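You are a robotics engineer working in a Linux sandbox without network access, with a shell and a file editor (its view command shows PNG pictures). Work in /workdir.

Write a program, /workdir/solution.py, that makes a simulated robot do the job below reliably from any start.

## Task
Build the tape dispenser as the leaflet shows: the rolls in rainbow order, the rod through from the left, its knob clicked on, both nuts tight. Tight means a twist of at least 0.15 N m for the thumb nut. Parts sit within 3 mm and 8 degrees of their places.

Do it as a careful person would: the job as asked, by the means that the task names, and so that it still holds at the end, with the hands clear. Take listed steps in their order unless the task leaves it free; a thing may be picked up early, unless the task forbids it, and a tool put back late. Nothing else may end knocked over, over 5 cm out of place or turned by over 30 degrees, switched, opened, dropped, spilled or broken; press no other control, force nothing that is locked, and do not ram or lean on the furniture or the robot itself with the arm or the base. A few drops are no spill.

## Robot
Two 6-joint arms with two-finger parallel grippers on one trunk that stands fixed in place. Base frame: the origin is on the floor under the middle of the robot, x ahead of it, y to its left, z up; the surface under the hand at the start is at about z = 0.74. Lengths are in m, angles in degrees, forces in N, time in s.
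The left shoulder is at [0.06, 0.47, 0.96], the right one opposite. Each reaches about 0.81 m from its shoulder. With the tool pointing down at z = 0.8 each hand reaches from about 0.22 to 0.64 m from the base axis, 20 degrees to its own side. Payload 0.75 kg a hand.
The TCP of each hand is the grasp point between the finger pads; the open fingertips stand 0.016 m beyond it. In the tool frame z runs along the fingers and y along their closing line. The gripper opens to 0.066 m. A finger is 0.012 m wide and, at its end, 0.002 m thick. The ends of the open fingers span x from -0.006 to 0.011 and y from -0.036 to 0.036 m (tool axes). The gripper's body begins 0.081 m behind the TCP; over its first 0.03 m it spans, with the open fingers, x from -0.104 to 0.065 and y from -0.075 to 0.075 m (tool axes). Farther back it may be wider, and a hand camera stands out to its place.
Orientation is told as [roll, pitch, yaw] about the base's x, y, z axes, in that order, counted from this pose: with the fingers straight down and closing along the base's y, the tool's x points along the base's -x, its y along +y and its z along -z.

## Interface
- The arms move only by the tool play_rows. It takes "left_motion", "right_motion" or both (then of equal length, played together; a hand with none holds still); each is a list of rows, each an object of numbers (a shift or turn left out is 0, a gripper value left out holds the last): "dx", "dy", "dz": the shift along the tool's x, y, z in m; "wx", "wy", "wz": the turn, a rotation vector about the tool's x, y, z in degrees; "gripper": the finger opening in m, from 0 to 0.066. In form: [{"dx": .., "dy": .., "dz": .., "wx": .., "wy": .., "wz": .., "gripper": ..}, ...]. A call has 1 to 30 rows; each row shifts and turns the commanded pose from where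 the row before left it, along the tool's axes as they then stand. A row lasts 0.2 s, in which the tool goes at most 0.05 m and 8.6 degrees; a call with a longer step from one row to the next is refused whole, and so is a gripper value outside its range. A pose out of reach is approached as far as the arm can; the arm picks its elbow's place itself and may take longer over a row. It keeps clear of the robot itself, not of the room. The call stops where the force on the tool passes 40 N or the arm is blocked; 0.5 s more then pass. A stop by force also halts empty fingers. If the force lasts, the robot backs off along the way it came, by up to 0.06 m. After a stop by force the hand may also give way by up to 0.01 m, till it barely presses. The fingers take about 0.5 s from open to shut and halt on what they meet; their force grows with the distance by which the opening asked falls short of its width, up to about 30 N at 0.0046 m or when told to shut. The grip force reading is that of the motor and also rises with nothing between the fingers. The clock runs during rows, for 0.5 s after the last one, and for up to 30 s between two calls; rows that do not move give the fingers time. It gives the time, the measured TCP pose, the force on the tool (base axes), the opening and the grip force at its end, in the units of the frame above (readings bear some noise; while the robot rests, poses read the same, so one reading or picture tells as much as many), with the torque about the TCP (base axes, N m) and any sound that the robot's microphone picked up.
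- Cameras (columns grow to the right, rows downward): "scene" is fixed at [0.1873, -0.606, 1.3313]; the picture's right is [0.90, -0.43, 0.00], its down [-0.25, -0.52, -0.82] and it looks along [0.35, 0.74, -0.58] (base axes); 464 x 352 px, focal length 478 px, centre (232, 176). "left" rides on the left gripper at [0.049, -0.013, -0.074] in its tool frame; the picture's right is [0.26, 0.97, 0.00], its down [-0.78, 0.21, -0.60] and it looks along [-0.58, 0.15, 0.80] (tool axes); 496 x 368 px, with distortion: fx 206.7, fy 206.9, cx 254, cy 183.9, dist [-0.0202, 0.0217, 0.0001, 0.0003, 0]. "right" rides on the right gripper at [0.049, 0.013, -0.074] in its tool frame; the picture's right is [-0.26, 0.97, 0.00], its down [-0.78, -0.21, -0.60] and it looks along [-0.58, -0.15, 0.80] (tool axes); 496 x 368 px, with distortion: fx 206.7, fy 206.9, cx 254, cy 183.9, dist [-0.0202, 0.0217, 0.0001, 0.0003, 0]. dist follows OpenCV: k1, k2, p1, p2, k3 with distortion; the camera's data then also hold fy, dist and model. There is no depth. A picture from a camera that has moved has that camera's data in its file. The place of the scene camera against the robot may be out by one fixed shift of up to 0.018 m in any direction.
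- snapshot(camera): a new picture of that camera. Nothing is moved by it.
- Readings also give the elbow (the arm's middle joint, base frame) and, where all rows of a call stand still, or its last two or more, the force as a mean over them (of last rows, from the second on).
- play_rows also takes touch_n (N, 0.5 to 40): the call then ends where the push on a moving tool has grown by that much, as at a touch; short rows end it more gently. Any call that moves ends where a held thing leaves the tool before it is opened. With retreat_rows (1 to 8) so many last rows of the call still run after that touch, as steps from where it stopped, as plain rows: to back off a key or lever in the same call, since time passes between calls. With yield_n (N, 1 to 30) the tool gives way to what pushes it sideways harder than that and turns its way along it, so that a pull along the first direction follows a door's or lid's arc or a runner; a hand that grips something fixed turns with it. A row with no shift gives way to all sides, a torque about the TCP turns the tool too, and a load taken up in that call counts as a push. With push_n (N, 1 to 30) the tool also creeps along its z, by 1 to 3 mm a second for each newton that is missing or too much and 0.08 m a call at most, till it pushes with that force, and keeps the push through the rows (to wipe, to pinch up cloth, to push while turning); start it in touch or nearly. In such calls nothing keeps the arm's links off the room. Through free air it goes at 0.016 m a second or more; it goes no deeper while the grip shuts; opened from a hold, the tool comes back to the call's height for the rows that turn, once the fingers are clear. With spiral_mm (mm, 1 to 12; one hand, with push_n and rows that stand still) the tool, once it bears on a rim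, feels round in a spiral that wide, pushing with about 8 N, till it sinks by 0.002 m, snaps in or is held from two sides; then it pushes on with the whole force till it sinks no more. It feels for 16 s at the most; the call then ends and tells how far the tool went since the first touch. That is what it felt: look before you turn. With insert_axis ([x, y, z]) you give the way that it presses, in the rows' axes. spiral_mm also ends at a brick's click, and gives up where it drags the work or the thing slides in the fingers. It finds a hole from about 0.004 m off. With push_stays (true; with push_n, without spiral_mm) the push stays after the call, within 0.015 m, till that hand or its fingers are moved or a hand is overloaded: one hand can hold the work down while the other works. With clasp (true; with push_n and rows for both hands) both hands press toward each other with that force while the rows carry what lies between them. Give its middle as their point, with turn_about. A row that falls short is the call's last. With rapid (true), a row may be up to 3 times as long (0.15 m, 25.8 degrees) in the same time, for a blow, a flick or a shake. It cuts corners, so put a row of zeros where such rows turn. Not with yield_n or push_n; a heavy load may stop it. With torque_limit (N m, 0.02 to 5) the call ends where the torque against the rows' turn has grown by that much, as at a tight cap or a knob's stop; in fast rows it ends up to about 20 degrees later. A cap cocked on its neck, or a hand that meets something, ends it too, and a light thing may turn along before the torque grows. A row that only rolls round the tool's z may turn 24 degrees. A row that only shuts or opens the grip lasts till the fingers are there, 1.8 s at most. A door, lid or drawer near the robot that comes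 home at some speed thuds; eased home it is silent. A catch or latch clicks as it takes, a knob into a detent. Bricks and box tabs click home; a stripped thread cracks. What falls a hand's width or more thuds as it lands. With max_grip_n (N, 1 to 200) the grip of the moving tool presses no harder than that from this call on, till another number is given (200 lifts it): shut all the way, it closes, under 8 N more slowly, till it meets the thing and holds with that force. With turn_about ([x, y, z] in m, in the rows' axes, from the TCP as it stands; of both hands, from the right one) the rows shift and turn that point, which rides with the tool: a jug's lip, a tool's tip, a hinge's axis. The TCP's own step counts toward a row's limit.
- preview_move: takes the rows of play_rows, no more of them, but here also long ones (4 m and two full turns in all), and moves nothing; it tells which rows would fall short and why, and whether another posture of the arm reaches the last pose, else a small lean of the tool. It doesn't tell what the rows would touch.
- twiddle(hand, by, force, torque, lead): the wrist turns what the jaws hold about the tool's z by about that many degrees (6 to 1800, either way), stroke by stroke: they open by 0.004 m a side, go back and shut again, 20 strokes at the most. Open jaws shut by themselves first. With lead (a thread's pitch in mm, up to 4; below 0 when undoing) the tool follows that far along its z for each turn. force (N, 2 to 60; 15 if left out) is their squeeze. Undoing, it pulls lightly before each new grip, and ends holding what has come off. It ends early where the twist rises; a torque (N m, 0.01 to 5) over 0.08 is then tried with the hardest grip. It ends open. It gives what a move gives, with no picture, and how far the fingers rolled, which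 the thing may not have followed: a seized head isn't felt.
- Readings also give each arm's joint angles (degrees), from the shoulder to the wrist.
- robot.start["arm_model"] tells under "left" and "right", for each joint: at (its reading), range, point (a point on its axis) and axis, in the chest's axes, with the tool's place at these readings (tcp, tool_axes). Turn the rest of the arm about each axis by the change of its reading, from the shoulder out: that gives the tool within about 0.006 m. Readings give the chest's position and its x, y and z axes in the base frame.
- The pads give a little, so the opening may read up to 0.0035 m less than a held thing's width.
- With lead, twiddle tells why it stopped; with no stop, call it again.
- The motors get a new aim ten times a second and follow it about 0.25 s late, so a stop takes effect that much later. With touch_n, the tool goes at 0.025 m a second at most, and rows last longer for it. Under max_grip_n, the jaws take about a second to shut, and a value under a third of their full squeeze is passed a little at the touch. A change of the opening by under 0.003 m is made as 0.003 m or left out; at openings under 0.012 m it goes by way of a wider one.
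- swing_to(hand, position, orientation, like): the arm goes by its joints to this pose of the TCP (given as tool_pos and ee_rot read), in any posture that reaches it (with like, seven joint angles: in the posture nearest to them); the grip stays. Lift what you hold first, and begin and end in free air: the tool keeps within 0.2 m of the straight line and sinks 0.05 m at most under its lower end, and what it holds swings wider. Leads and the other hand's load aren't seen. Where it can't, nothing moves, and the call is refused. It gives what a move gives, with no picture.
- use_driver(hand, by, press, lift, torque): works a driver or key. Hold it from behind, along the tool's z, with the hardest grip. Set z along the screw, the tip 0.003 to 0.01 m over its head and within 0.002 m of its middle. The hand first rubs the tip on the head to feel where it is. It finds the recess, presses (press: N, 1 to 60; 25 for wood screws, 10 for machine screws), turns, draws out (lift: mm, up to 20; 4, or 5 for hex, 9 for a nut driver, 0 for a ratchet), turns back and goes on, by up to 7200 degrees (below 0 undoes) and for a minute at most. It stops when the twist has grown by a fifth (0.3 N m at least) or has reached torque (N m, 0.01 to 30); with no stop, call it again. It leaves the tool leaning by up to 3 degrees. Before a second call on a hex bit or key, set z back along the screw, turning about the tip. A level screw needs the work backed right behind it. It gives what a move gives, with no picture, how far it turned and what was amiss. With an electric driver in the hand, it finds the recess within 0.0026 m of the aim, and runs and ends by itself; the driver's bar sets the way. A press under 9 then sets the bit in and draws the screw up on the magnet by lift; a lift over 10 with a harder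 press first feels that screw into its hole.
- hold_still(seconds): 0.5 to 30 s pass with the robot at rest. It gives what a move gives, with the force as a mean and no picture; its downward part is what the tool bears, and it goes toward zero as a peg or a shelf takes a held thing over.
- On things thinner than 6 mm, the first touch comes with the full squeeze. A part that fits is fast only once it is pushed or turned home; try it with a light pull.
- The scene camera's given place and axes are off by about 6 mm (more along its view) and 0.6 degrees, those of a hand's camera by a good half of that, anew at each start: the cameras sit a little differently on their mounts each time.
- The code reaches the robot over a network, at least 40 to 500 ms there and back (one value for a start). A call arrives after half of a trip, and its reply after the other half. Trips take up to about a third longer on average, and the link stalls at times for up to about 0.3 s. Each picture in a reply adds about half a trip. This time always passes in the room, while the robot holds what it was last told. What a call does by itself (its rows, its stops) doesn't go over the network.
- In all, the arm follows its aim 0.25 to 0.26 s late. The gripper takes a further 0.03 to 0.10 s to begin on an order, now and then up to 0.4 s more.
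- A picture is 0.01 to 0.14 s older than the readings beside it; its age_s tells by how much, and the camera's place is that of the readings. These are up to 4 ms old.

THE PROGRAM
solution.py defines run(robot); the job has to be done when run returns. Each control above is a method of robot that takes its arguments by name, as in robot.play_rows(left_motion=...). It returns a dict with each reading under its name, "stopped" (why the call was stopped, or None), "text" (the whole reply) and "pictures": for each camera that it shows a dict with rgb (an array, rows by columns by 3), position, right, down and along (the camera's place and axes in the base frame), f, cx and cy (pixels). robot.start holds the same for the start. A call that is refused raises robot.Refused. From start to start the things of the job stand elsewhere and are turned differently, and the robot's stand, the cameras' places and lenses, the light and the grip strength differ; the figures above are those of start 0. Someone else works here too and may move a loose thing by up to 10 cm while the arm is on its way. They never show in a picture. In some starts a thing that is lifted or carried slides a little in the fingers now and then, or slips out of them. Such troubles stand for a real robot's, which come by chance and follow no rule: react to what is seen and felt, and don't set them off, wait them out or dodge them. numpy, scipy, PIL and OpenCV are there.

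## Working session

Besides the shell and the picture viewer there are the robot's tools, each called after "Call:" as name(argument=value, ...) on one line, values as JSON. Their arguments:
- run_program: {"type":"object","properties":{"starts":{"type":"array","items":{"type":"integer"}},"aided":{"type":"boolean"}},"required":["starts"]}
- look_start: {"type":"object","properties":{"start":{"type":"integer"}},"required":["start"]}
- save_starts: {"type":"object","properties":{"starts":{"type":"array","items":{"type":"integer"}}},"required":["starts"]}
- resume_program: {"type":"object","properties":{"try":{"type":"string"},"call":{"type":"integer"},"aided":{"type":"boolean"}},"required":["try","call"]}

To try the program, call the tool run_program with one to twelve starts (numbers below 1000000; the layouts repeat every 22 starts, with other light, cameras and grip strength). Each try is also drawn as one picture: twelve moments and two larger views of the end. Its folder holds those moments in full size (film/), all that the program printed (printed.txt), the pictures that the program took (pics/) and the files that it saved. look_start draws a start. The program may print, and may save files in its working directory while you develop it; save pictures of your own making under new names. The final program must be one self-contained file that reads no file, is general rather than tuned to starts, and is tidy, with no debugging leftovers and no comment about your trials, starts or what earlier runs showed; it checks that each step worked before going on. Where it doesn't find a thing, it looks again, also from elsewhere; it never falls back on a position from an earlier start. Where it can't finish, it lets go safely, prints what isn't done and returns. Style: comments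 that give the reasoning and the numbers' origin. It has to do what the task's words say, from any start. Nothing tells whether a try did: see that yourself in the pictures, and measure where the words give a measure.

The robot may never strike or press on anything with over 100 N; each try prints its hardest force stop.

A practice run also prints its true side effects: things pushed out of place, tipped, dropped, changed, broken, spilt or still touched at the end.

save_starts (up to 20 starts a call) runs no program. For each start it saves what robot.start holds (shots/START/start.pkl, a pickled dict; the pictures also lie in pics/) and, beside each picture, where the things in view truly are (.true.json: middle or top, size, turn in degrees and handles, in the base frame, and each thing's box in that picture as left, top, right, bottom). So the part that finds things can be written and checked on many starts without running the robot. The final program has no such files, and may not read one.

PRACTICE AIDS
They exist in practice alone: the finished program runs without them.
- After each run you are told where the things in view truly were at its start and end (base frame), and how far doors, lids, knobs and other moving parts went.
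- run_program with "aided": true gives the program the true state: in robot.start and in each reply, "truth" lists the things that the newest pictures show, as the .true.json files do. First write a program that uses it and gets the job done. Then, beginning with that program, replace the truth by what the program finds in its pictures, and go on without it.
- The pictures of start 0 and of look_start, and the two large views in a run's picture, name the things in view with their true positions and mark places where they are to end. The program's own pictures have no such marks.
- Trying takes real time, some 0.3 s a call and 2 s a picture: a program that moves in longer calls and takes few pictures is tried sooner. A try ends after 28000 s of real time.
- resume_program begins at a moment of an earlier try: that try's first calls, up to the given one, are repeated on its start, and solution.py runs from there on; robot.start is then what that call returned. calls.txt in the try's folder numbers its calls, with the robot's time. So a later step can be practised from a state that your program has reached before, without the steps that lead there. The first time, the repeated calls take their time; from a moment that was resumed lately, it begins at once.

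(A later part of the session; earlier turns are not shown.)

```bash
cd /workdir && wc -l src/* && cat src/60_job.py
```

```text
   116 src/00_head.py
   233 src/10_shapes.py
   148 src/15_kinds.py
   104 src/20_arm.py
   359 src/30_vision.py
   288 src/40_plan.py
   340 src/45_find.py
   109 src/47_station.py
   154 src/50_motion.py
   227 src/55_handle.py
   467 src/60_job.py
  2545 total
# ---------------------------------------------------------------------------- the job

ROUNDS = 24
NUT = 24 * MM
STROKE = np.linspace(-160, 130, 16)  # of the last joint, with some way left for the final twist
SINKING = 1.1  # so far (mm) a nut goes down in a stroke
TIGHT = 0.15  # N m, as the task asks
WRIST_FRICTION = 0.06  # N m, as read while a nut runs freely
# How far (mm) the rod is from home as its tip meets each plate.
MEETINGS = np.subtract(SLOTS, (4.5, 2, 2, 2, 2, 2, 4.5)) - SEATS["rod", "base"][0, 0, 3] / MM - ROD_TIP
ORDER = ["roll", "divider", "end plate", "rod", "knob", "bar", "nut"]  # as in the leaflet


class Job(Worker):
    """The steps of the leaflet."""

    def __init__(self, robot):
        super().__init__(robot)
        self.base = self.world.kit[0]
        self.station = None
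        self.troubles = Trouble, robot.Refused, ValueError, IndexError  # the last two where a fit is left without data

    def place_base(self):
        """Slide the base to where both hands can work on it, held by the web between two pockets."""
        grasps = GRASPS["base"]
        if len(self.world.all("rod", "knob")) < 2:
            raise Trouble("the rod or its knob is nowhere to be seen")
        for _ in range(6):
            way = Station(self.planner).best_way(self.station)
            self.station = way[-1]
            if Seat(None, self.station).has(self.base, 16, 8):
                return
            # A grip is good for as far along the way as its arm can follow.
            options = []
            for arm, grasp in itertools.product(self.arms, grasps.poses):
                tools = way[::3] @ grasp
                costs = self.planner.price(arm, tools, grasps.widths[0] + PLAY, lean_cost(tools), but=[self.base])
                costs[1:] += UNABLE * (np.abs(np.diff(arm.joints_for(tools), axis=0)).max(1) > 60)
                count = np.cumprod(costs < 16).sum()
                if count > 3:
                    options.append((costs[:count].max() - count, arm, grasp, way[:3 * count - 2]))
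            if not options:
                raise Trouble("no hand can slide the base")
            _, arm, grasp, leg = min(options, key=lambda option: option[0])
            trace("slide", arm.name, len(leg), len(way))
            self.park(self.planner.other(arm))
            self.take(arm, self.base, self.base.pose @ grasp, grasps.widths[0])
            self.go(arm, np.vstack([arm.joints, arm.joints_for(leg @ inv(self.base.local))]), 50)
            self.line_up(self.base, leg[-1], EYE, spread(4, 3))
            level = shift(np.r_[self.base.pose[:2, 3], TABLE]) @ turn(Z, np.degrees(np.arctan2(*self.base.pose[1::-1, 0])))
            self.release(self.base, Seat(None, level), [arm])
        raise Trouble("the base does not get to its place")

    def lay(self, thing, seat):
        """Put a thing down on the table."""
        up = inv(seat.pose) @ mm(z=50) @ seat.pose
        eyes = self.present(thing, seat, up, [(0, 0, 0), up[:3, 3] / MM])
        self.move(thing, mm(z=8) @ seat.pose)
        self.line_up(thing, mm(z=8) @ seat.pose, EYE, spread(1.5, 2))
        self.move(thing, seat.pose, 15)
        self.release(thing, seat, eyes)

    def seat_roll(self, roll, seat):
        """A roll sinks 5 mm into its pocket, which is 2 mm wider than it."""
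        eyes = self.present(roll, seat, mm(z=48), [(0, 0, -15), (0, 0, 20), (0, 0, 48)], "edge")
        point, limits = mm(z=-18), spread((0.6, 1.5, 2), (20, 2, 1.5))
        self.line_up(roll, seat.pose @ mm(z=48), point, 3 * limits)
        if self.feed(roll, seat, mm(z=9), -9 * Z, point, limits, eyes, yields=True):
            self.release(roll, seat, eyes)

    @staticmethod
    def low_side(thing, seat, axis, tilt):
        """Which end (+1 or -1 along an axis) of a tilted part is to go in first.

        If the arm reaches that far, it is the end away from the shoulder, as the arm drifts that way
        when it meets something. After a mishap the other end has its turn.
        """
        arm, sides = thing.parent, np.array([1, -1])
        costs = posture_cost(arm.joints_for(seat.pose @ turn(np.cross(Z, axis), sides * tilt) @ inv(thing.local)))
        outward = sides * (seat.pose[:3, :3] @ axis @ unit(seat.pose[:3, 3] - arm.shoulder))
        return sides[np.argmin(costs - 1.5 * outward * (-2) ** (thing.mishaps % 2))]

    def seat_plate(self, plate, seat):
        """A slot is 11 mm deep and has 0.8 mm of play both ways, so one corner goes in first and then finds the slot's end."""
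        side = self.low_side(plate, seat, Y, 9)
        corner = mm(0, 25 * side, PLATE_FOOT)

        def dipped(depth, inset=4, tilt=9):
            return mm(0, -inset * side, 11 - depth) @ corner @ turn(X, -side * tilt) @ inv(corner)

        # Its face shows whether it has slid in the fingers, its edge whether it is over the slot.
        self.present(plate, seat, dipped(-52), list(itertools.product([0], (-22, 22), (40, 70))), "face")
        eyes = self.observe(plate, seat, [(0, -22, -15), (0, 22, -15), (0, -15, 40), (0, 15, 40)], "edge")
        limits = spread((0.4, 1.5, 1.2), (2, 1.5, 0.7))
        self.move(plate, seat.pose @ dipped(-40))
        self.line_up(plate, seat.pose @ dipped(-40), corner, 3 * limits)
        if self.feed(plate, seat, dipped(-2.5), -9 * Z, corner, limits, eyes):
            self.move(plate, seat.pose @ [dipped(5, -1), dipped(5.5, -1, 1), dipped(8, -0.5, 0)], 15)
            if (inv(seat.pose) @ plate.pose)[2, 3] > 6 * MM:
                self.move(plate, seat.pose @ mm(z=1), 15)
            trace("   plate", f1(tw(inv(seat.pose) @ plate.pose)))
            self.look(eyes, seat.carrier, plate)
            trace("   plate", f1(tw(inv(seat.pose) @ plate.pose)))
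            if (inv(seat.pose) @ plate.pose)[2, 3] < 7.3 * MM:  # with its other corner caught, it stays 8 mm high or more
                self.release(plate, seat, eyes)

    def seat_rod(self, rod, seat):
        """The holes leave the rod 0.9 mm all round. It is held till it lies balanced in them, and pushed the rest of the way.

        A hand that sinks levers the tip up, out of sight, and with it the plates. So the head is carried high and the tip aimed low.
        """
        spots = [(-84, 0, 0), (-105, 0, 0), (-150, 0, 0), (-70, -45, -15)]
        eyes = self.present(rod, seat, mm(RUN_UP["rod"]), spots, "side", mm(MEETINGS[1] + 10))
        tip, limits = mm(ROD_TIP), spread((2, 0.6, 0.6), (20, 0.5, 0.5))
        meetings = MEETINGS[:7 if rod.mishaps % 2 else 5]  # if pushing has failed, it is held all the way
        for k, meeting in enumerate(meetings):
            if k == 2:
                eyes = self.observe(rod, seat, spots, "side", mm(meetings[-1] + 10))
            if not any(self.feed(rod, seat, mm(meeting - 3, 0, height) @ tip @ turn(Y, 1) @ inv(tip), 13 * X, tip, limits, eyes, True, 2)
                       for height in ((-0.5, -2, 0, -3) if k else (0, 2, -1.5, 4, 6))):
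                return
        self.release(rod, Seat(self.base, seat.local @ mm((inv(seat.pose) @ rod.pose)[0, 3] / MM, 0, -0.9)), eyes)
        arm = min(self.arms, key=lambda arm: self.planner.nudging(arm, rod, seat.pose).min())
        self.push_home(arm, rod)
        self.back_off(arm)
        for thing in self.world.all("rod", "roll", *PLATES):
            thing.fast = True

    def push_home(self, arm, rod):
        """Push the rod by its head with shut fingertips, one plate at a time, and leave them there."""
        home, other = Seat(self.base, SEATS["rod", "base"][0] @ mm(z=-0.9)), self.planner.other(arm)

        def reached():
            return (inv(home.pose) @ rod.pose)[0, 3] / MM

        costs = self.planner.nudging(arm, rod, home.pose, other.solids(other.joints, other.width) if self.world.load(other) else ())
        if costs.min() >= UNABLE:
            raise Trouble("no hand can get behind the rod")
        nudge = NUDGES[costs.argmin()]
        self.grip(arm, 0)
        self.travel(arm, home.pose @ mm(reached() - 15) @ nudge)
        eyes = self.watch(arm, [home.pose @ nudge], home.pose, [(reached() - 91, 0, 0), (-84, 0, 0), (-40, -45, -15)], "edge")
        self.look(eyes, self.base, rod)
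        self.settle(arm, home.pose @ mm(reached() - 6) @ nudge, TIPS, spread(1.5, 3))
        for stop in [meeting + 8 for meeting in MEETINGS if meeting + 5 > reached()] + [1]:
            self.glide(arm, home.pose @ mm(stop) @ nudge, 15)
            pushed = (inv(home.pose) @ arm.pose @ inv(nudge) @ mm(-ROD_TIP))[0, 3] / MM + ROD_TIP
            self.world.set(rod, home.pose @ mm(min(pushed, 0)), ANYHOW / 50, self.base)
            self.look(eyes, self.base, rod)
            trace("   pushed to %.1f of %.1f, seen" % (pushed, stop), f1(tw(inv(home.pose) @ rod.pose)), f1(arm.force))
            if reached() < stop - 5:
                self.back_off(arm)
                raise Trouble("the rod does not slide through")

    def back_off(self, arm):
        self.glide(arm, shift(-12 * MM * self.base.pose[:3, 0]) @ arm.pose, 30, free=True)
        self.glide(arm, above(arm.pose), 50, free=True)
        self.grip(arm, WIDE)

    def seat_knob(self, knob, seat):
        """The rod's tip stands 12 mm out of the last plate. The other hand backs its head against the push."""
        arm, backer = knob.parent, self.planner.other(knob.parent)
        self.present(knob, seat, mm(RUN_UP["knob"]), [(-3, 0, 0), (32, 0, 0), (-20, -45, -15)])
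        self.push_home(backer, self.world.all("rod")[0])
        try:
            self.sounds = ""
            self.feed(knob, seat, mm(15, 0, -0.9), -10 * X, mm(-10), spread((2, 0.5, 0.5), (20, 1, 1)), self.arms, tries=4)
            knob.fast = self.squeeze(arm, backer)
        finally:
            self.back_off(backer)
        if knob.fast:
            self.release(knob, seat, [arm])

    def squeeze(self, pusher, backer):
        """Press the knob and the rod together, harder step by step, and tell whether it has clicked.

        It takes 9 N as the joints are asked for it, and the grip slides from 15 N on. Pressing makes the hands
        climb, with the rod and the plates, so they bear down as well.
        """
        axis, clicked = self.base.pose[:3, 0], False
        pushes = {pusher: -axis, backer: axis}
        homes = {arm: arm.pose for arm in pushes}
        trims = {arm: 0 * Z for arm in pushes}
        for newtons in range(3, 15, 2):
            drifts = {arm: (arm.pose @ TIPS - homes[arm] @ TIPS)[:3, 3] for arm in pushes}
            closed = np.mean([drifts[arm] @ push for arm, push in pushes.items()])
            for arm, drift in drifts.items():
                trims[arm] -= 0.7 * (drift - drift @ axis * axis)
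            reply = self.press({arm: newtons * (push - 0.25 * Z) for arm, push in pushes.items()},
                               {arm: shift(trims[arm] + closed * push) @ homes[arm] for arm, push in pushes.items()})
            trace("   squeeze", newtons, *(f1(self.base.pose[:3, :3].T @ v) for arm in pushes for v in (arm.force, (arm.pose - homes[arm])[:3, 3] / MM)))
            clicked = "snap" in self.sounds or "click" in self.sounds
            if clicked or reply["stopped"]:
                break
        for newtons in (4, 0):
            self.press({arm: -newtons * Z for arm in pushes})
        return clicked

    def seat_bar(self, bar, seat):
        """The holes leave the studs 0.7 mm all round, so they are found one after the other, with the bar tilted."""
        side = self.low_side(bar, seat, X, 4.5)
        first, second = mm(side * np.flip(STUDS), 0, -6)

        def dipped(depth):  # the second hole stands 11 mm higher
            return mm(z=STUD_TOP - COLLAR_TOP - depth) @ first @ turn(Y, 4.5 * side) @ inv(first)

        eyes = self.present(bar, seat, dipped(-14), [(x, 0, 20) for x in STUDS])
        limits = spread((0.45, 0.45, 1.2), (2, 0.6, 0.4))
        if (self.feed(bar, seat, dipped(-2.5), -8.5 * Z, first, limits, eyes, yields=True)
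                and self.feed(bar, seat, dipped(8.5), -8.5 * Z, second, limits, eyes, yields=True)):
            self.move(bar, seat.pose @ mm(z=(12, 1)), 15)
            self.release(bar, seat, eyes)

    def seat_nut(self, nut, seat):
        """A nut meets its stud 14 mm above its seat, and slides on till the thread takes, 6 mm above it."""
        eyes = self.present(nut, seat, mm(z=28), [(0, 0, 0), (0, 0, 6), (0, 0, 28)])
        if self.feed(nut, seat, mm(z=16.5), -9.5 * Z, mm(z=-7.5), spread((0.4, 0.4, 1.2), (1, 1, 30)), eyes):
            self.world.all("bar")[0].fast = True
            self.release(nut, Seat(self.base, seat.local @ mm(z=6)), eyes)

    def put(self, thing, seat):
        """Each way of fitting lets go only if it has worked."""
        fit = {"roll": self.seat_roll, "divider": self.seat_plate, "end plate": self.seat_plate, "rod": self.seat_rod,
               "knob": self.seat_knob, "bar": self.seat_bar, "nut": self.seat_nut}[thing.kind] if seat.carrier else self.lay
        fit(thing, seat)
        if thing.parent in self.arms:
            raise Trouble(f"the {thing.name} does not go home")

    def clear_beam(self):
        """Draw the base away from the robot by the bar, if it has come too near for the nuts to be turned."""
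        lack = NEAREST_STUD - (self.base.pose @ SEATS["nut", "base"])[:, 0, 3].min()
        for bar in self.world.all("bar") * int(lack > 0):
            arm, (costs, tools) = min(self.planner.takes(bar).items(), key=lambda take: take[1][0].min())
            self.take(arm, bar, tools[costs.argmin()], GRASPS["bar"].widths[costs.argmin()])
            away = shift((lack + 0.01) * X)
            self.move(bar, away @ bar.pose, 20)
            self.world.set(self.base, away @ self.base.pose, ON_TABLE)
            self.release(bar, Seat(self.base, SEATS["bar", "base"][0]), [arm])

    @staticmethod
    def over(arm, nut, rolls):
        """Tool poses with the last joint's axis on a nut's, at these angles of that joint."""
        joints = np.tile(arm.joints_for(shift(nut.pose[:3, 3]) @ mm(z=FINGERTIP) @ TOOL_DOWN), (*np.shape(rolls), 1))
        joints[..., 5] = arm.side * rolls
        return arm.pose_at(joints)

    def clamp(self, arm, tool):
        """Shut the jaws on a nut, once they are so well centred that their edges will not flip it away."""
        for _ in range(4):
            self.settle(arm, tool, mm(z=FINGERTIP), spread((0.8, 0.8, 1.2), (0.8, 0.8, 10)))
            if norm((arm.pose @ TIPS - tool @ TIPS)[:3, 3]) < 2.2 * MM:
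                self.grip(arm, 0, max_grip_n=200)
                break
            self.glide(arm, mm(z=(8, 0)) @ tool, 30)
        trace("   stroke", f1(tw(inv(tool) @ arm.pose)), "%.1f" % (arm.width / MM))
        if abs(arm.width - NUT) > 4 * MM:
            self.let_go(arm, NUT + PLAY)
            raise Trouble("the jaws do not get hold of a nut")

    def tighten(self, nut, seat):
        """Run a nut down with strokes of the last joint. The hand bears down, so that the base does not turn along."""
        self.clear_beam()
        arm = min(self.arms, key=lambda arm: self.planner.price(arm, self.over(arm, nut, STROKE), NUT + PLAY, but=[nut]).mean()
                  + self.world.random.uniform(0, 2 * nut.mishaps))
        self.errand = nut, seat
        self.park(self.planner.other(arm))
        self.travel(arm, above(self.over(arm, nut, STROKE[0])))
        self.look([arm], self.base, nut)
        height = (inv(seat.pose) @ nut.pose)[2, 3] / MM
        self.descend(arm, nut, self.over(arm, nut, STROKE[0]), NUT)
        for _ in range(12):
            self.clamp(arm, self.over(arm, nut, STROKE[0]))
            held = shift((inv(arm.pose) @ nut.pose)[:3, 3] * (1, 0, 1))
            self.press({arm: -5 * Z})
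            seated = self.twist(arm, STROKE[-1], 8 if height > 1.5 else 4, torque_limit=0.2)
            self.press({arm: 0 * Z})
            # The base is light, so it has followed the hand.
            height = 0 if seated else max(height - SINKING, 0)
            self.world.set(self.base, shift((arm.pose @ held - seat.pose)[:3, 3] * (1, 1, 0)) @ self.base.pose, ON_TABLE / 4)
            self.world.set(nut, seat.pose @ mm(z=height), ANYHOW / 50, self.base)
            self.grip(arm, NUT + PLAY)
            if seated:
                nut.fast = self.wrench(arm, nut) or nut.mishaps > 1  # weak jaws may slide at little more than that limit
                break
            self.twist(arm, STROKE[0], 8)
            self.look([arm], nut)
        self.let_go(arm, NUT + PLAY)
        self.look([arm], self.base, nut)
        trace("   nut", f1(tw(inv(seat.pose) @ nut.pose)[:3]))
        nut.fast = nut.fast and (inv(seat.pose) @ nut.pose)[2, 3] < 3 * MM
        if not nut.fast:
            raise Trouble("a nut is not tight yet")

    def wrench(self, arm, nut):
        """Turn a nut on by 24 degrees, each worth 0.008 N m, held in the middle of the pads. Tells whether it is tight."""
        self.swing(arm, arm.joints)
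        self.look([arm], nut)
        self.clamp(arm, self.over(arm, nut, arm.side * arm.joints[5]) @ mm(-PAD_X))
        self.press({arm: -8 * Z})
        torques = []
        for _ in range(4):
            self.twist(arm, arm.side * arm.joints[5] + 6, 2)
            torques.append(arm.torque[2] - WRIST_FRICTION)
        self.press({arm: 0 * Z})
        trace("   wrench", np.array(torques), "%.1f" % (arm.width / MM), f1((inv(arm.pose @ TIPS) @ nut.pose)[:3, 3] / MM))
        return np.mean(sorted(torques)[1:]) > TIGHT

    def twist(self, arm, end, step, **options):
        """Roll the last joint to an angle, counted clockwise, by a step a row. Tells whether the torque stopped it."""
        degrees = end - arm.side * arm.joints[5]
        rolls = np.linspace(0, degrees, int(abs(degrees) / step) + 2)[1:]
        reply = self.play({arm: arm.inverse(arm.command) + np.outer(rolls, arm.side * np.eye(6)[5])}, **options)
        trace("      twist %.0f" % degrees, "q6 %.0f" % arm.joints[5], reply[arm.name + "_wrist_torque"], f1(arm.force))
        return "torque" in str(reply["stopped"])

    def open_seats(self, kind):
        """The seats on the base that still lack their part of this kind, and the parts that are not in place."""
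        seats, things = [], self.world.all(kind)
        for number, local in enumerate(SEATS[kind, "base"]):
            seat = Seat(self.base, local)
            there = [thing for thing in things if thing.parent is self.base and thing.number in (None, number)
                     and (seat.has(thing, 13, 30) if thing.fast or kind == "nut" else seat.has(thing) and kind not in RUN_UP)]
            if there:
                things.remove(there[0])
            else:
                seats.append(seat)
        return seats, things

    def fetch(self, kind, seats, things):
        """Bring one part to its seat, or at least to where it can be taken better."""
        if not things:
            raise Trouble(f"a {kind} is nowhere to be seen")
        things = [thing for thing in things if self.base.shape.hulls[0].distance(
            (inv(self.base.pose) @ thing.pose)[:3, 3] * (1, 1, 0)) < 10 * MM] or things  # what lies on the base is in the way
        if kind == "roll":
            # A roll whose pocket holds another one has to wait for that to go. One that lies on the table
            # may need an awkward grasp, so it goes in while it has no neighbours.
            free = [roll for roll in things if not any(
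                Seat(self.base, SEATS[kind, "base"][roll.number]).has(other, 15, 181) for other in things if other is not roll)]
            thing = min(free or things, key=lambda roll: 2 * DETOUR * bool(roll.parent)
                        + min(take[0].min() for take in self.planner.takes(roll).values()))
            seat = Seat(self.base, SEATS[kind, "base"][thing.number])
        else:
            thing, seat = self.planner.pairing(things, seats)
        for _ in range(4):
            cost, arm, tool, width, place = self.planner.transfer(thing, seat)
            trace("fetch", thing.name, arm.name, "%.1f" % cost, "lean %.0f" % tilt_of(tool), "to", place and place.carrier and place.carrier.name, place and f1(place.local[:3, 3] / MM))
            if cost >= UNABLE:
                raise Trouble(f"no hand can take the {thing.name}")
            self.errand = thing, place
            self.take(arm, thing, tool, width)
            self.withdraw(arm, 15)
            if place is None:
                self.shed(thing)
                raise Trouble(f"the {thing.name} had to be laid out anew")
            self.put(thing, place)
            if place is seat:
                return

    def step(self):
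        """Do the first thing that is not done. False if there is none."""
        for seat, nut in itertools.product(SEATS["nut", "base"], self.world.all("nut")):
            if not nut.fast and Seat(self.base, seat).has(nut, 13, 30):
                self.tighten(nut, Seat(self.base, seat))
                return True
        for kind in ORDER:
            seats, things = self.open_seats(kind)
            if seats:
                self.fetch(kind, seats, things)
                return True
        return False

    def withdraw(self, arm, farther=0):
        """Take a hand out of the work, with the part that it holds, by the way it came."""
        thing = self.world.load(arm)

        def engaged():
            """The way (mm) that the rod or the knob has to go to be clear of the base, or 0."""
            offset = (inv(self.base.pose @ SEATS[thing.kind, "base"][0]) @ thing.pose)[:3, 3] / MM
            return (RUN_UP[thing.kind] - offset[0]) * (norm(offset[1:]) < 15 and -0.2 < offset[0] / RUN_UP[thing.kind] < 0.93)

        stuck = thing is self.base
        if thing and thing.kind in RUN_UP and engaged():
            self.glide(arm, shift(engaged() * MM * self.base.pose[:3, 0]) @ arm.pose, 20, free=True)
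            stuck = abs(engaged()) > 22
        if stuck:
            self.world.forget(thing)
            self.let_go(arm, arm.width + 6 * MM)
        if farther or arm.pose[2, 3] < TABLE + 0.085:
            self.glide(arm, mm(z=farther) @ above(arm.pose), 40, free=True)

    def unload(self, thing, attempt):
        """Get rid of a part that is still held after some trouble: in its place, else where it can be taken anew."""
        if attempt > 3:
            return self.shed(thing)
        if attempt == 2 or attempt == 1 and thing.kind == "rod":  # it may have met a plate that is not home
            self.survey()
        due = not any(self.open_seats(kind)[0] for kind in ORDER[:ORDER.index(thing.kind)])
        places = [self.errand[1]] if attempt < 3 and due else self.planner.stopovers(thing)
        places = [place for place in places if place and place.carrier in (None, *self.world.things)]
        cost, place, _ = self.planner.setting(thing, places) if places else (UNABLE, None, None)
        return self.put(thing, place) if cost < UNABLE else self.unload(thing, attempt + 1)

    def shed(self, thing):
        """Lower a part onto the bare mat as it hangs in the hand, without needing to see it."""
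        arm, hanging = thing.parent, thing.pose.copy()
        hanging[:3, 3] = 0
        hanging[2, 3] = -carry(hanging, thing.shape.inset(0))[:, 2].min()
        for margin in (0.04, 0.02, 0.005):
            tools = self.planner.free_spots(thing, hanging, np.arange(0, 360, 45), margin) @ inv(thing.local)
            costs = self.planner.price(arm, tools, WIDE, 20 * norm(tools[:, :2, 3] - (0.4, 0)))
            if costs.min(initial=UNABLE) < UNABLE:
                self.travel(arm, mm(z=50) @ tools[costs.argmin()])
                self.glide(arm, tools[costs.argmin()], 20)
                self.world.forget(thing)
                return self.let_go(arm, WIDE)
        raise Trouble(f"there is no room to put the {thing.name} down")

    def build(self):
        """Work through the leaflet. After any trouble, and at the end, everything is looked over anew."""
        attempt = 0
        for _ in range(ROUNDS):
            try:
                for arm in sorted(self.arms, key=lambda arm: bool(self.world.load(arm))):
                    self.withdraw(arm)
                    if self.world.load(self.planner.other(arm)):
                        with suppress(Trouble):
                            self.park(arm)
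                for thing in filter(None, map(self.world.load, self.arms)):
                    attempt += 1
                    self.unload(thing, attempt)
                attempt = 0
                self.survey()
                trace_state(self, "survey")
                if self.base not in self.world.things:
                    raise Trouble("the base is nowhere to be seen")
                if not any(thing.parent is self.base for thing in self.world.things):
                    self.place_base()
                if not self.step():
                    return
                for _ in KIT * 2:
                    trace_state(self, "")
                    if not self.step():
                        break
            except self.troubles as trouble:
                print("Looking again:", trouble)
                trace_trouble(self, trouble)
                if self.errand:
                    self.errand[0].mishaps += 1

    def leave(self):
        """Put down what is still held, take the hands away, and tell what is not done."""
        for arm in self.arms:
            with suppress(*self.troubles):
                self.withdraw(arm)
                if self.world.load(arm):
                    self.shed(self.world.load(arm))
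                self.park(arm)
        undone = [f"{len(seats)} x {kind} not in place" for kind in ORDER for seats in self.open_seats(kind)[:1] if seats]
        undone += ["a nut not tight" for thing in self.world.kit if thing.kind == "nut" and not thing.fast]
        print("Not done: " + ", ".join(undone) if undone else "The dispenser is built.")


def run(robot):
    job = Job(robot)
    job.build()
    job.leave()
```

```bash
cd /workdir && cat src/55_handle.py
```

```text
# ---------------------------------------------------------------------------- looking, taking and putting

# Where the left hand looks from, 0.18 m up; the right one mirrors it. Each is x, y, the lean away
# from the shoulder, the lean sideways and the roll. The varied wrist postures tell the joints' errors apart.
SURVEY = [(0.55, 0.1, 20, 0, -135), (0.4, 0.1, 40, 0, -135), (0.3, 0.1, -15, 0, -45), (0.3, 0.3, 20, -25, -45),
          (0.4, 0.3, -15, -25, 0), (0.5, 0.3, -15, 25, 90), (0.5, 0.4, 0, 0, 90), (0.55, 0.0, 40, 0, 135),
          (0.55, 0.2, 20, 25, 135), (0.4, 0.2, 40, 25, 135)]


def raised(tool, millimetres):
    """A tool pose raised without the jaws brushing against what lies between them."""
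    return shift((Z - tool[2, 1] * tool[:3, 1]) / max(1 - tool[2, 1] ** 2, 0.6) * millimetres * MM) @ tool


def above(tool):
    """A tool pose raised till the fingertips clear everything of the kit."""
    return mm(z=max(15, 58 - ((tool @ TIPS)[2, 3] - TABLE) / MM)) @ raised(tool, 20)


class Worker(Rig):
    """What is done alike for all parts."""

    def __init__(self, robot):
        super().__init__(robot)
        self.planner = Planner(self.world)
        self.surveys = 0
        self.errand = None  # the part last taken, and where it was to go

    def travel(self, arm, goal, ask=True):
        """Go round everything to a tool pose; the other arm is asked to make way if it is free."""
        rival = self.planner.other(arm)
        for attempt in range(8):
            path = self.planner.route(arm, goal)
            crowded = self.planner.room(arm, arm.joints_for(goal[None]), arm.width, self.world.things,
                                        rival.solids(rival.joints, rival.width)).min() < 1
            if (path is None or crowded) and ask and not self.world.load(rival):
                try:
                    self.park(rival, ask=False)
                except Trouble:  # this arm is in its way
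                    self.park(arm, ask=False)
                    self.park(rival, ask=False)
                path = self.planner.route(arm, goal)
            if path is None:
                raise Trouble(f"the {arm.name} hand finds no clear way")
            if not self.go(arm, path, 50 if attempt else 100 if self.world.load(arm) else 150, free=True)["stopped"]:
                if not arm.in_step or np.abs(path[-1] - arm.joints).max() > 1:
                    self.swing(arm, path[-1])
                return
            if arm.joints[2] > 48:  # only a stretched arm mistakes its friction for a collision
                break
        raise Trouble(f"the {arm.name} arm is stopped on its way")

    def park(self, arm, ask=True):
        if np.abs(arm.joints - PARK).max() > 4:
            self.travel(arm, arm.pose_at(PARK), ask)

    def survey(self):
        """Look over the table with the free hands, each time from a little elsewhere, and take stock."""
        left, pictures = self.arms[0], []
        for arm in self.arms:
            if not self.surveys:
                self.swing(arm, PARK)
            self.park(arm)
        for arm in itertools.filterfalse(self.world.load, self.arms):
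            self.grip(arm, WIDE)
            for x, y, lean, side, roll in SURVEY:
                bearing = np.degrees(np.arctan2(y - left.shoulder[1], x - left.shoulder[0]))
                tool = (shift((x, y - 0.015 * (self.surveys % 3), TABLE + 0.18)) @ turn(Z, bearing) @ turn(Y, -lean)
                        @ turn(X, side) @ TOOL_DOWN @ turn(Z, roll * (1 - 0.3 * (self.surveys % 2))))
                self.go(arm, np.linspace(arm.joints, left.inverse(tool), 60), 170, free=True)
                pictures.append(self.snapshot(arm))
            self.go(arm, np.linspace(arm.joints, PARK, 60), 170, free=True)
        if not self.world.things:
            self.world.tie(pictures)
        Search(self.world, pictures).take_stock()
        self.surveys += 1

    def look(self, arms, *things):
        """Measure where some things are, with the cameras as they stand.

        From close by, a loaded carrier may fit poorly; if the work keeps failing, less is asked of it.
        """
        things, pictures = [thing for thing in things if thing], [self.snapshot(arm) for arm in arms]
        for thing in things:
            lenience = 0.06 * min(self.errand[0].mishaps, 3) if thing.kind in CARRIERS and self.errand else 0
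            if Search(self.world, pictures).track(thing, lenience) is False:
                raise Trouble(f"the {thing.name} is not seen where it was expected")
        trace_look(self, pictures, things)

    def watch(self, arm, tools, frame, spots, aspect):
        """Bring the other hand to where it sees some spots (mm) of a frame, clear of this one here and in the given poses.

        Returns the hands whose cameras can be used.
        """
        observer, targets = self.planner.other(arm), carry(frame, np.array(spots) * MM)
        if self.world.load(observer):
            return [arm]
        rival = [solid for joints in (arm.joints, *map(arm.joints_for, tools)) for solid in arm.solids(joints, arm.width)]
        own = unit(targets.mean(0) - (arm.pose @ arm.mount)[:3, 3])
        for view in self.planner.viewpoints(observer, targets, rival, own, frame, aspect)[:5]:
            path = self.planner.route(observer, view)
            if path is not None and not self.go(observer, path, 150, free=True)["stopped"]:
                return self.arms
        self.park(observer, ask=False)
        return [arm]

    def take(self, arm, thing, tool, width):
        """Close a hand on a thing, with a look from just above it first."""
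        grasp = inv(thing.pose) @ tool
        self.travel(arm, above(tool))
        for _ in range(3):
            self.look([arm], thing.parent, thing)
            tools, planned = combine(thing.pose, SYMMETRY[thing.kind], grasp), tool
            tool = tools[angle_between(tools, tool).argmin()]
            if norm(tool[:3, 3] - planned[:3, 3]) < 6 * MM:
                break
            self.glide(arm, above(tool), 60)
        self.descend(arm, thing, tool, width)
        self.close(arm, thing, tool, width)

    def descend(self, arm, thing, tool, width):
        """Bring the jaws round a thing; they are lined up just before they pass its top."""
        top = carry(thing.pose, thing.shape.hulls[0].corners)[:, 2].max()
        gate = raised(tool, np.clip((top - (tool @ TIPS)[2, 3]) / MM + 8, 8, 20))
        self.glide(arm, gate, 60, width=width + PLAY)
        self.settle(arm, gate, TIPS, spread((2, 1.5, 3), 2))
        self.glide(arm, tool, 30)
        self.settle(arm, tool, TIPS, spread((1.2, 0.8, 1.2), 1.2))

    def close(self, arm, thing, tool, width):
        # The jaws draw the thing to their middle and square it up; along them it stays as it lay.
        miss = twist_of(inv(arm.pose @ TIPS) @ tool @ TIPS)
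        self.grip(arm, 0, max_grip_n=12 if thing.kind == "roll" and width > 30 * MM else 200)  # more makes a roll oval
        trace("   grip", thing.name, f1(miss / spread(1, 1)), "width %.1f of %.0f" % (arm.width / MM, width / MM))
        if not max(width - 5 * MM, EMPTY) < arm.width < width + 3 * MM:
            self.let_go(arm, width + PLAY)
            raise Trouble(f"the jaws did not close on the {thing.name} as they should")
        local = TIPS @ screw(miss * (1, 0, 1, 0, 1, 0)) @ inv(tool @ TIPS) @ thing.pose
        faces = local[:3, int(thing.kind == "bar")]
        if abs(faces[1]) > np.cos(20 * DEG) and thing.kind != "roll":
            local = TIPS @ screw(np.r_[0, 0, 0, np.arcsin(np.cross(faces, Y)) * np.sign(faces[1])]) @ inv(TIPS) @ local
        self.world.set(thing, arm.pose @ local, ANYHOW / 50, arm)

    def let_go(self, arm, width):
        """Open just enough to be free, rise, and only then open wide."""
        self.grip(arm, width)
        self.glide(arm, [raised(arm.pose, 20), above(arm.pose)], 50, free=True)
        self.grip(arm, WIDE)

    def release(self, thing, seat, eyes):
        """Let go of a thing in its seat, and see where it has come to rest."""
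        arm = thing.parent
        self.world.set(thing, seat.pose, ANYHOW / 50, seat.carrier)
        self.let_go(arm, arm.width + 6 * MM)
        neighbours = [other for other in self.world.all("roll") if 0 < norm(other.pose[:3, 3] - thing.pose[:3, 3]) < 30 * MM]
        self.look(eyes, seat.carrier, thing, *neighbours)
        trace("   rests", thing.name, f1(tw(inv(seat.pose) @ thing.pose)))

    def present(self, thing, seat, offset, spots, aspect="any", end=EYE):
        """Carry a thing to an offset from its seat and observe it there; anew, if it turns out to sit otherwise in the hand."""
        arm = thing.parent
        for _ in range(3):
            cost, _, turned = self.planner.setting(thing, [seat])
            if cost >= UNABLE:
                break
            self.world.set(thing, thing.pose @ turned, ANYHOW / 50, arm)
            held = thing.local
            self.travel(arm, seat.pose @ offset @ inv(held))
            eyes = self.observe(thing, seat, spots, aspect, end)
            if norm((thing.local - held)[:3, 3]) < 12 * MM and skew(thing.kind, thing.local, held) < 8:
                return eyes
        raise Trouble(f"the {thing.name} cannot be put in place as it is held")

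    def observe(self, thing, seat, spots, aspect, end=EYE):
        """See some spots from two sides, while a held thing has room to go on to an end pose. All count from its seat.

        Returns the hands that see.
        """
        arm, tool = thing.parent, seat.pose @ end @ inv(thing.local)
        onward = blend(arm.pose, tool, np.linspace(1, 0, int(norm((tool - arm.pose)[:3, 3]) / 0.06) + 2, False))
        eyes = self.watch(arm, onward, seat.pose, spots, aspect)
        if not arm.in_step:
            self.swing(arm, arm.joints)
        self.look(eyes, seat.carrier, thing)
        return eyes

    def move(self, thing, stops, speed=40.0):
        self.glide(thing.parent, stops @ inv(thing.local), speed)

    def line_up(self, thing, pose, point, limits):
        self.settle(thing.parent, pose @ inv(thing.local), thing.local @ point, limits)

    def feed(self, thing, seat, before, way, point, limits, eyes, yields=False, tries=12):
        """Bring a point of a held thing from a pose before an opening a way (mm) into it; both count from the seat.

        A move scatters by about as much as the parts have play, and the forces are lost in the arm's
        friction. So it tries gently, tells from the way gone whether it is in, and else backs off and
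        tries again. yields says that the carrier or the grip may give instead, which only a look shows.
        """
        ahead, aim, origin = unit(way), EYE, seat.pose[:3, 3]
        aside = unit(np.cross(ahead, self.world.random.normal(size=3)))

        def gone():
            return (inv(seat.pose) @ thing.pose @ point - before @ point)[:3, 3] / MM

        for attempt in range(tries):
            # A short run-up has the joints' friction acting the way it will in the push.
            self.move(thing, seat.pose @ shift(np.outer((-5 * MM, 0)[attempt == 0:], ahead)) @ aim @ before)
            if attempt % 3 == 0:
                self.look(eyes, seat.carrier, thing)
            if norm(gone()) > 9 or norm(seat.pose[:3, 3] - origin) > 15 * MM:
                break
            self.line_up(thing, seat.pose @ aim @ before, point, limits)
            trace("   feed", attempt, "aim", f1(aim[:3, 3] / MM), "start", f1(gone()))
            if norm(np.cross(gone(), ahead)) > 3.5:
                aim = EYE
                continue
            self.move(thing, shift(seat.pose[:3, :3] @ (way - gone() @ ahead * ahead) * MM) @ thing.pose, 12)
            if yields:
                self.look(eyes, seat.carrier, thing)
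            trace("      gone", f1(gone()), f1(thing.parent.force))
            if (way - gone()) @ ahead < 3.3 and norm(way - gone()) < 7 and skew(thing.kind, thing.pose, seat.pose @ before) < 8:
                return True
            # The pictures may be out by as much as the play, too, so later tries spiral outward by the golden angle.
            aside = turn(ahead, 137.5)[:3, :3] @ aside
            aim = shift(aside * 1.3 * limits[:3].min() * np.sqrt(attempt))
        return False
```

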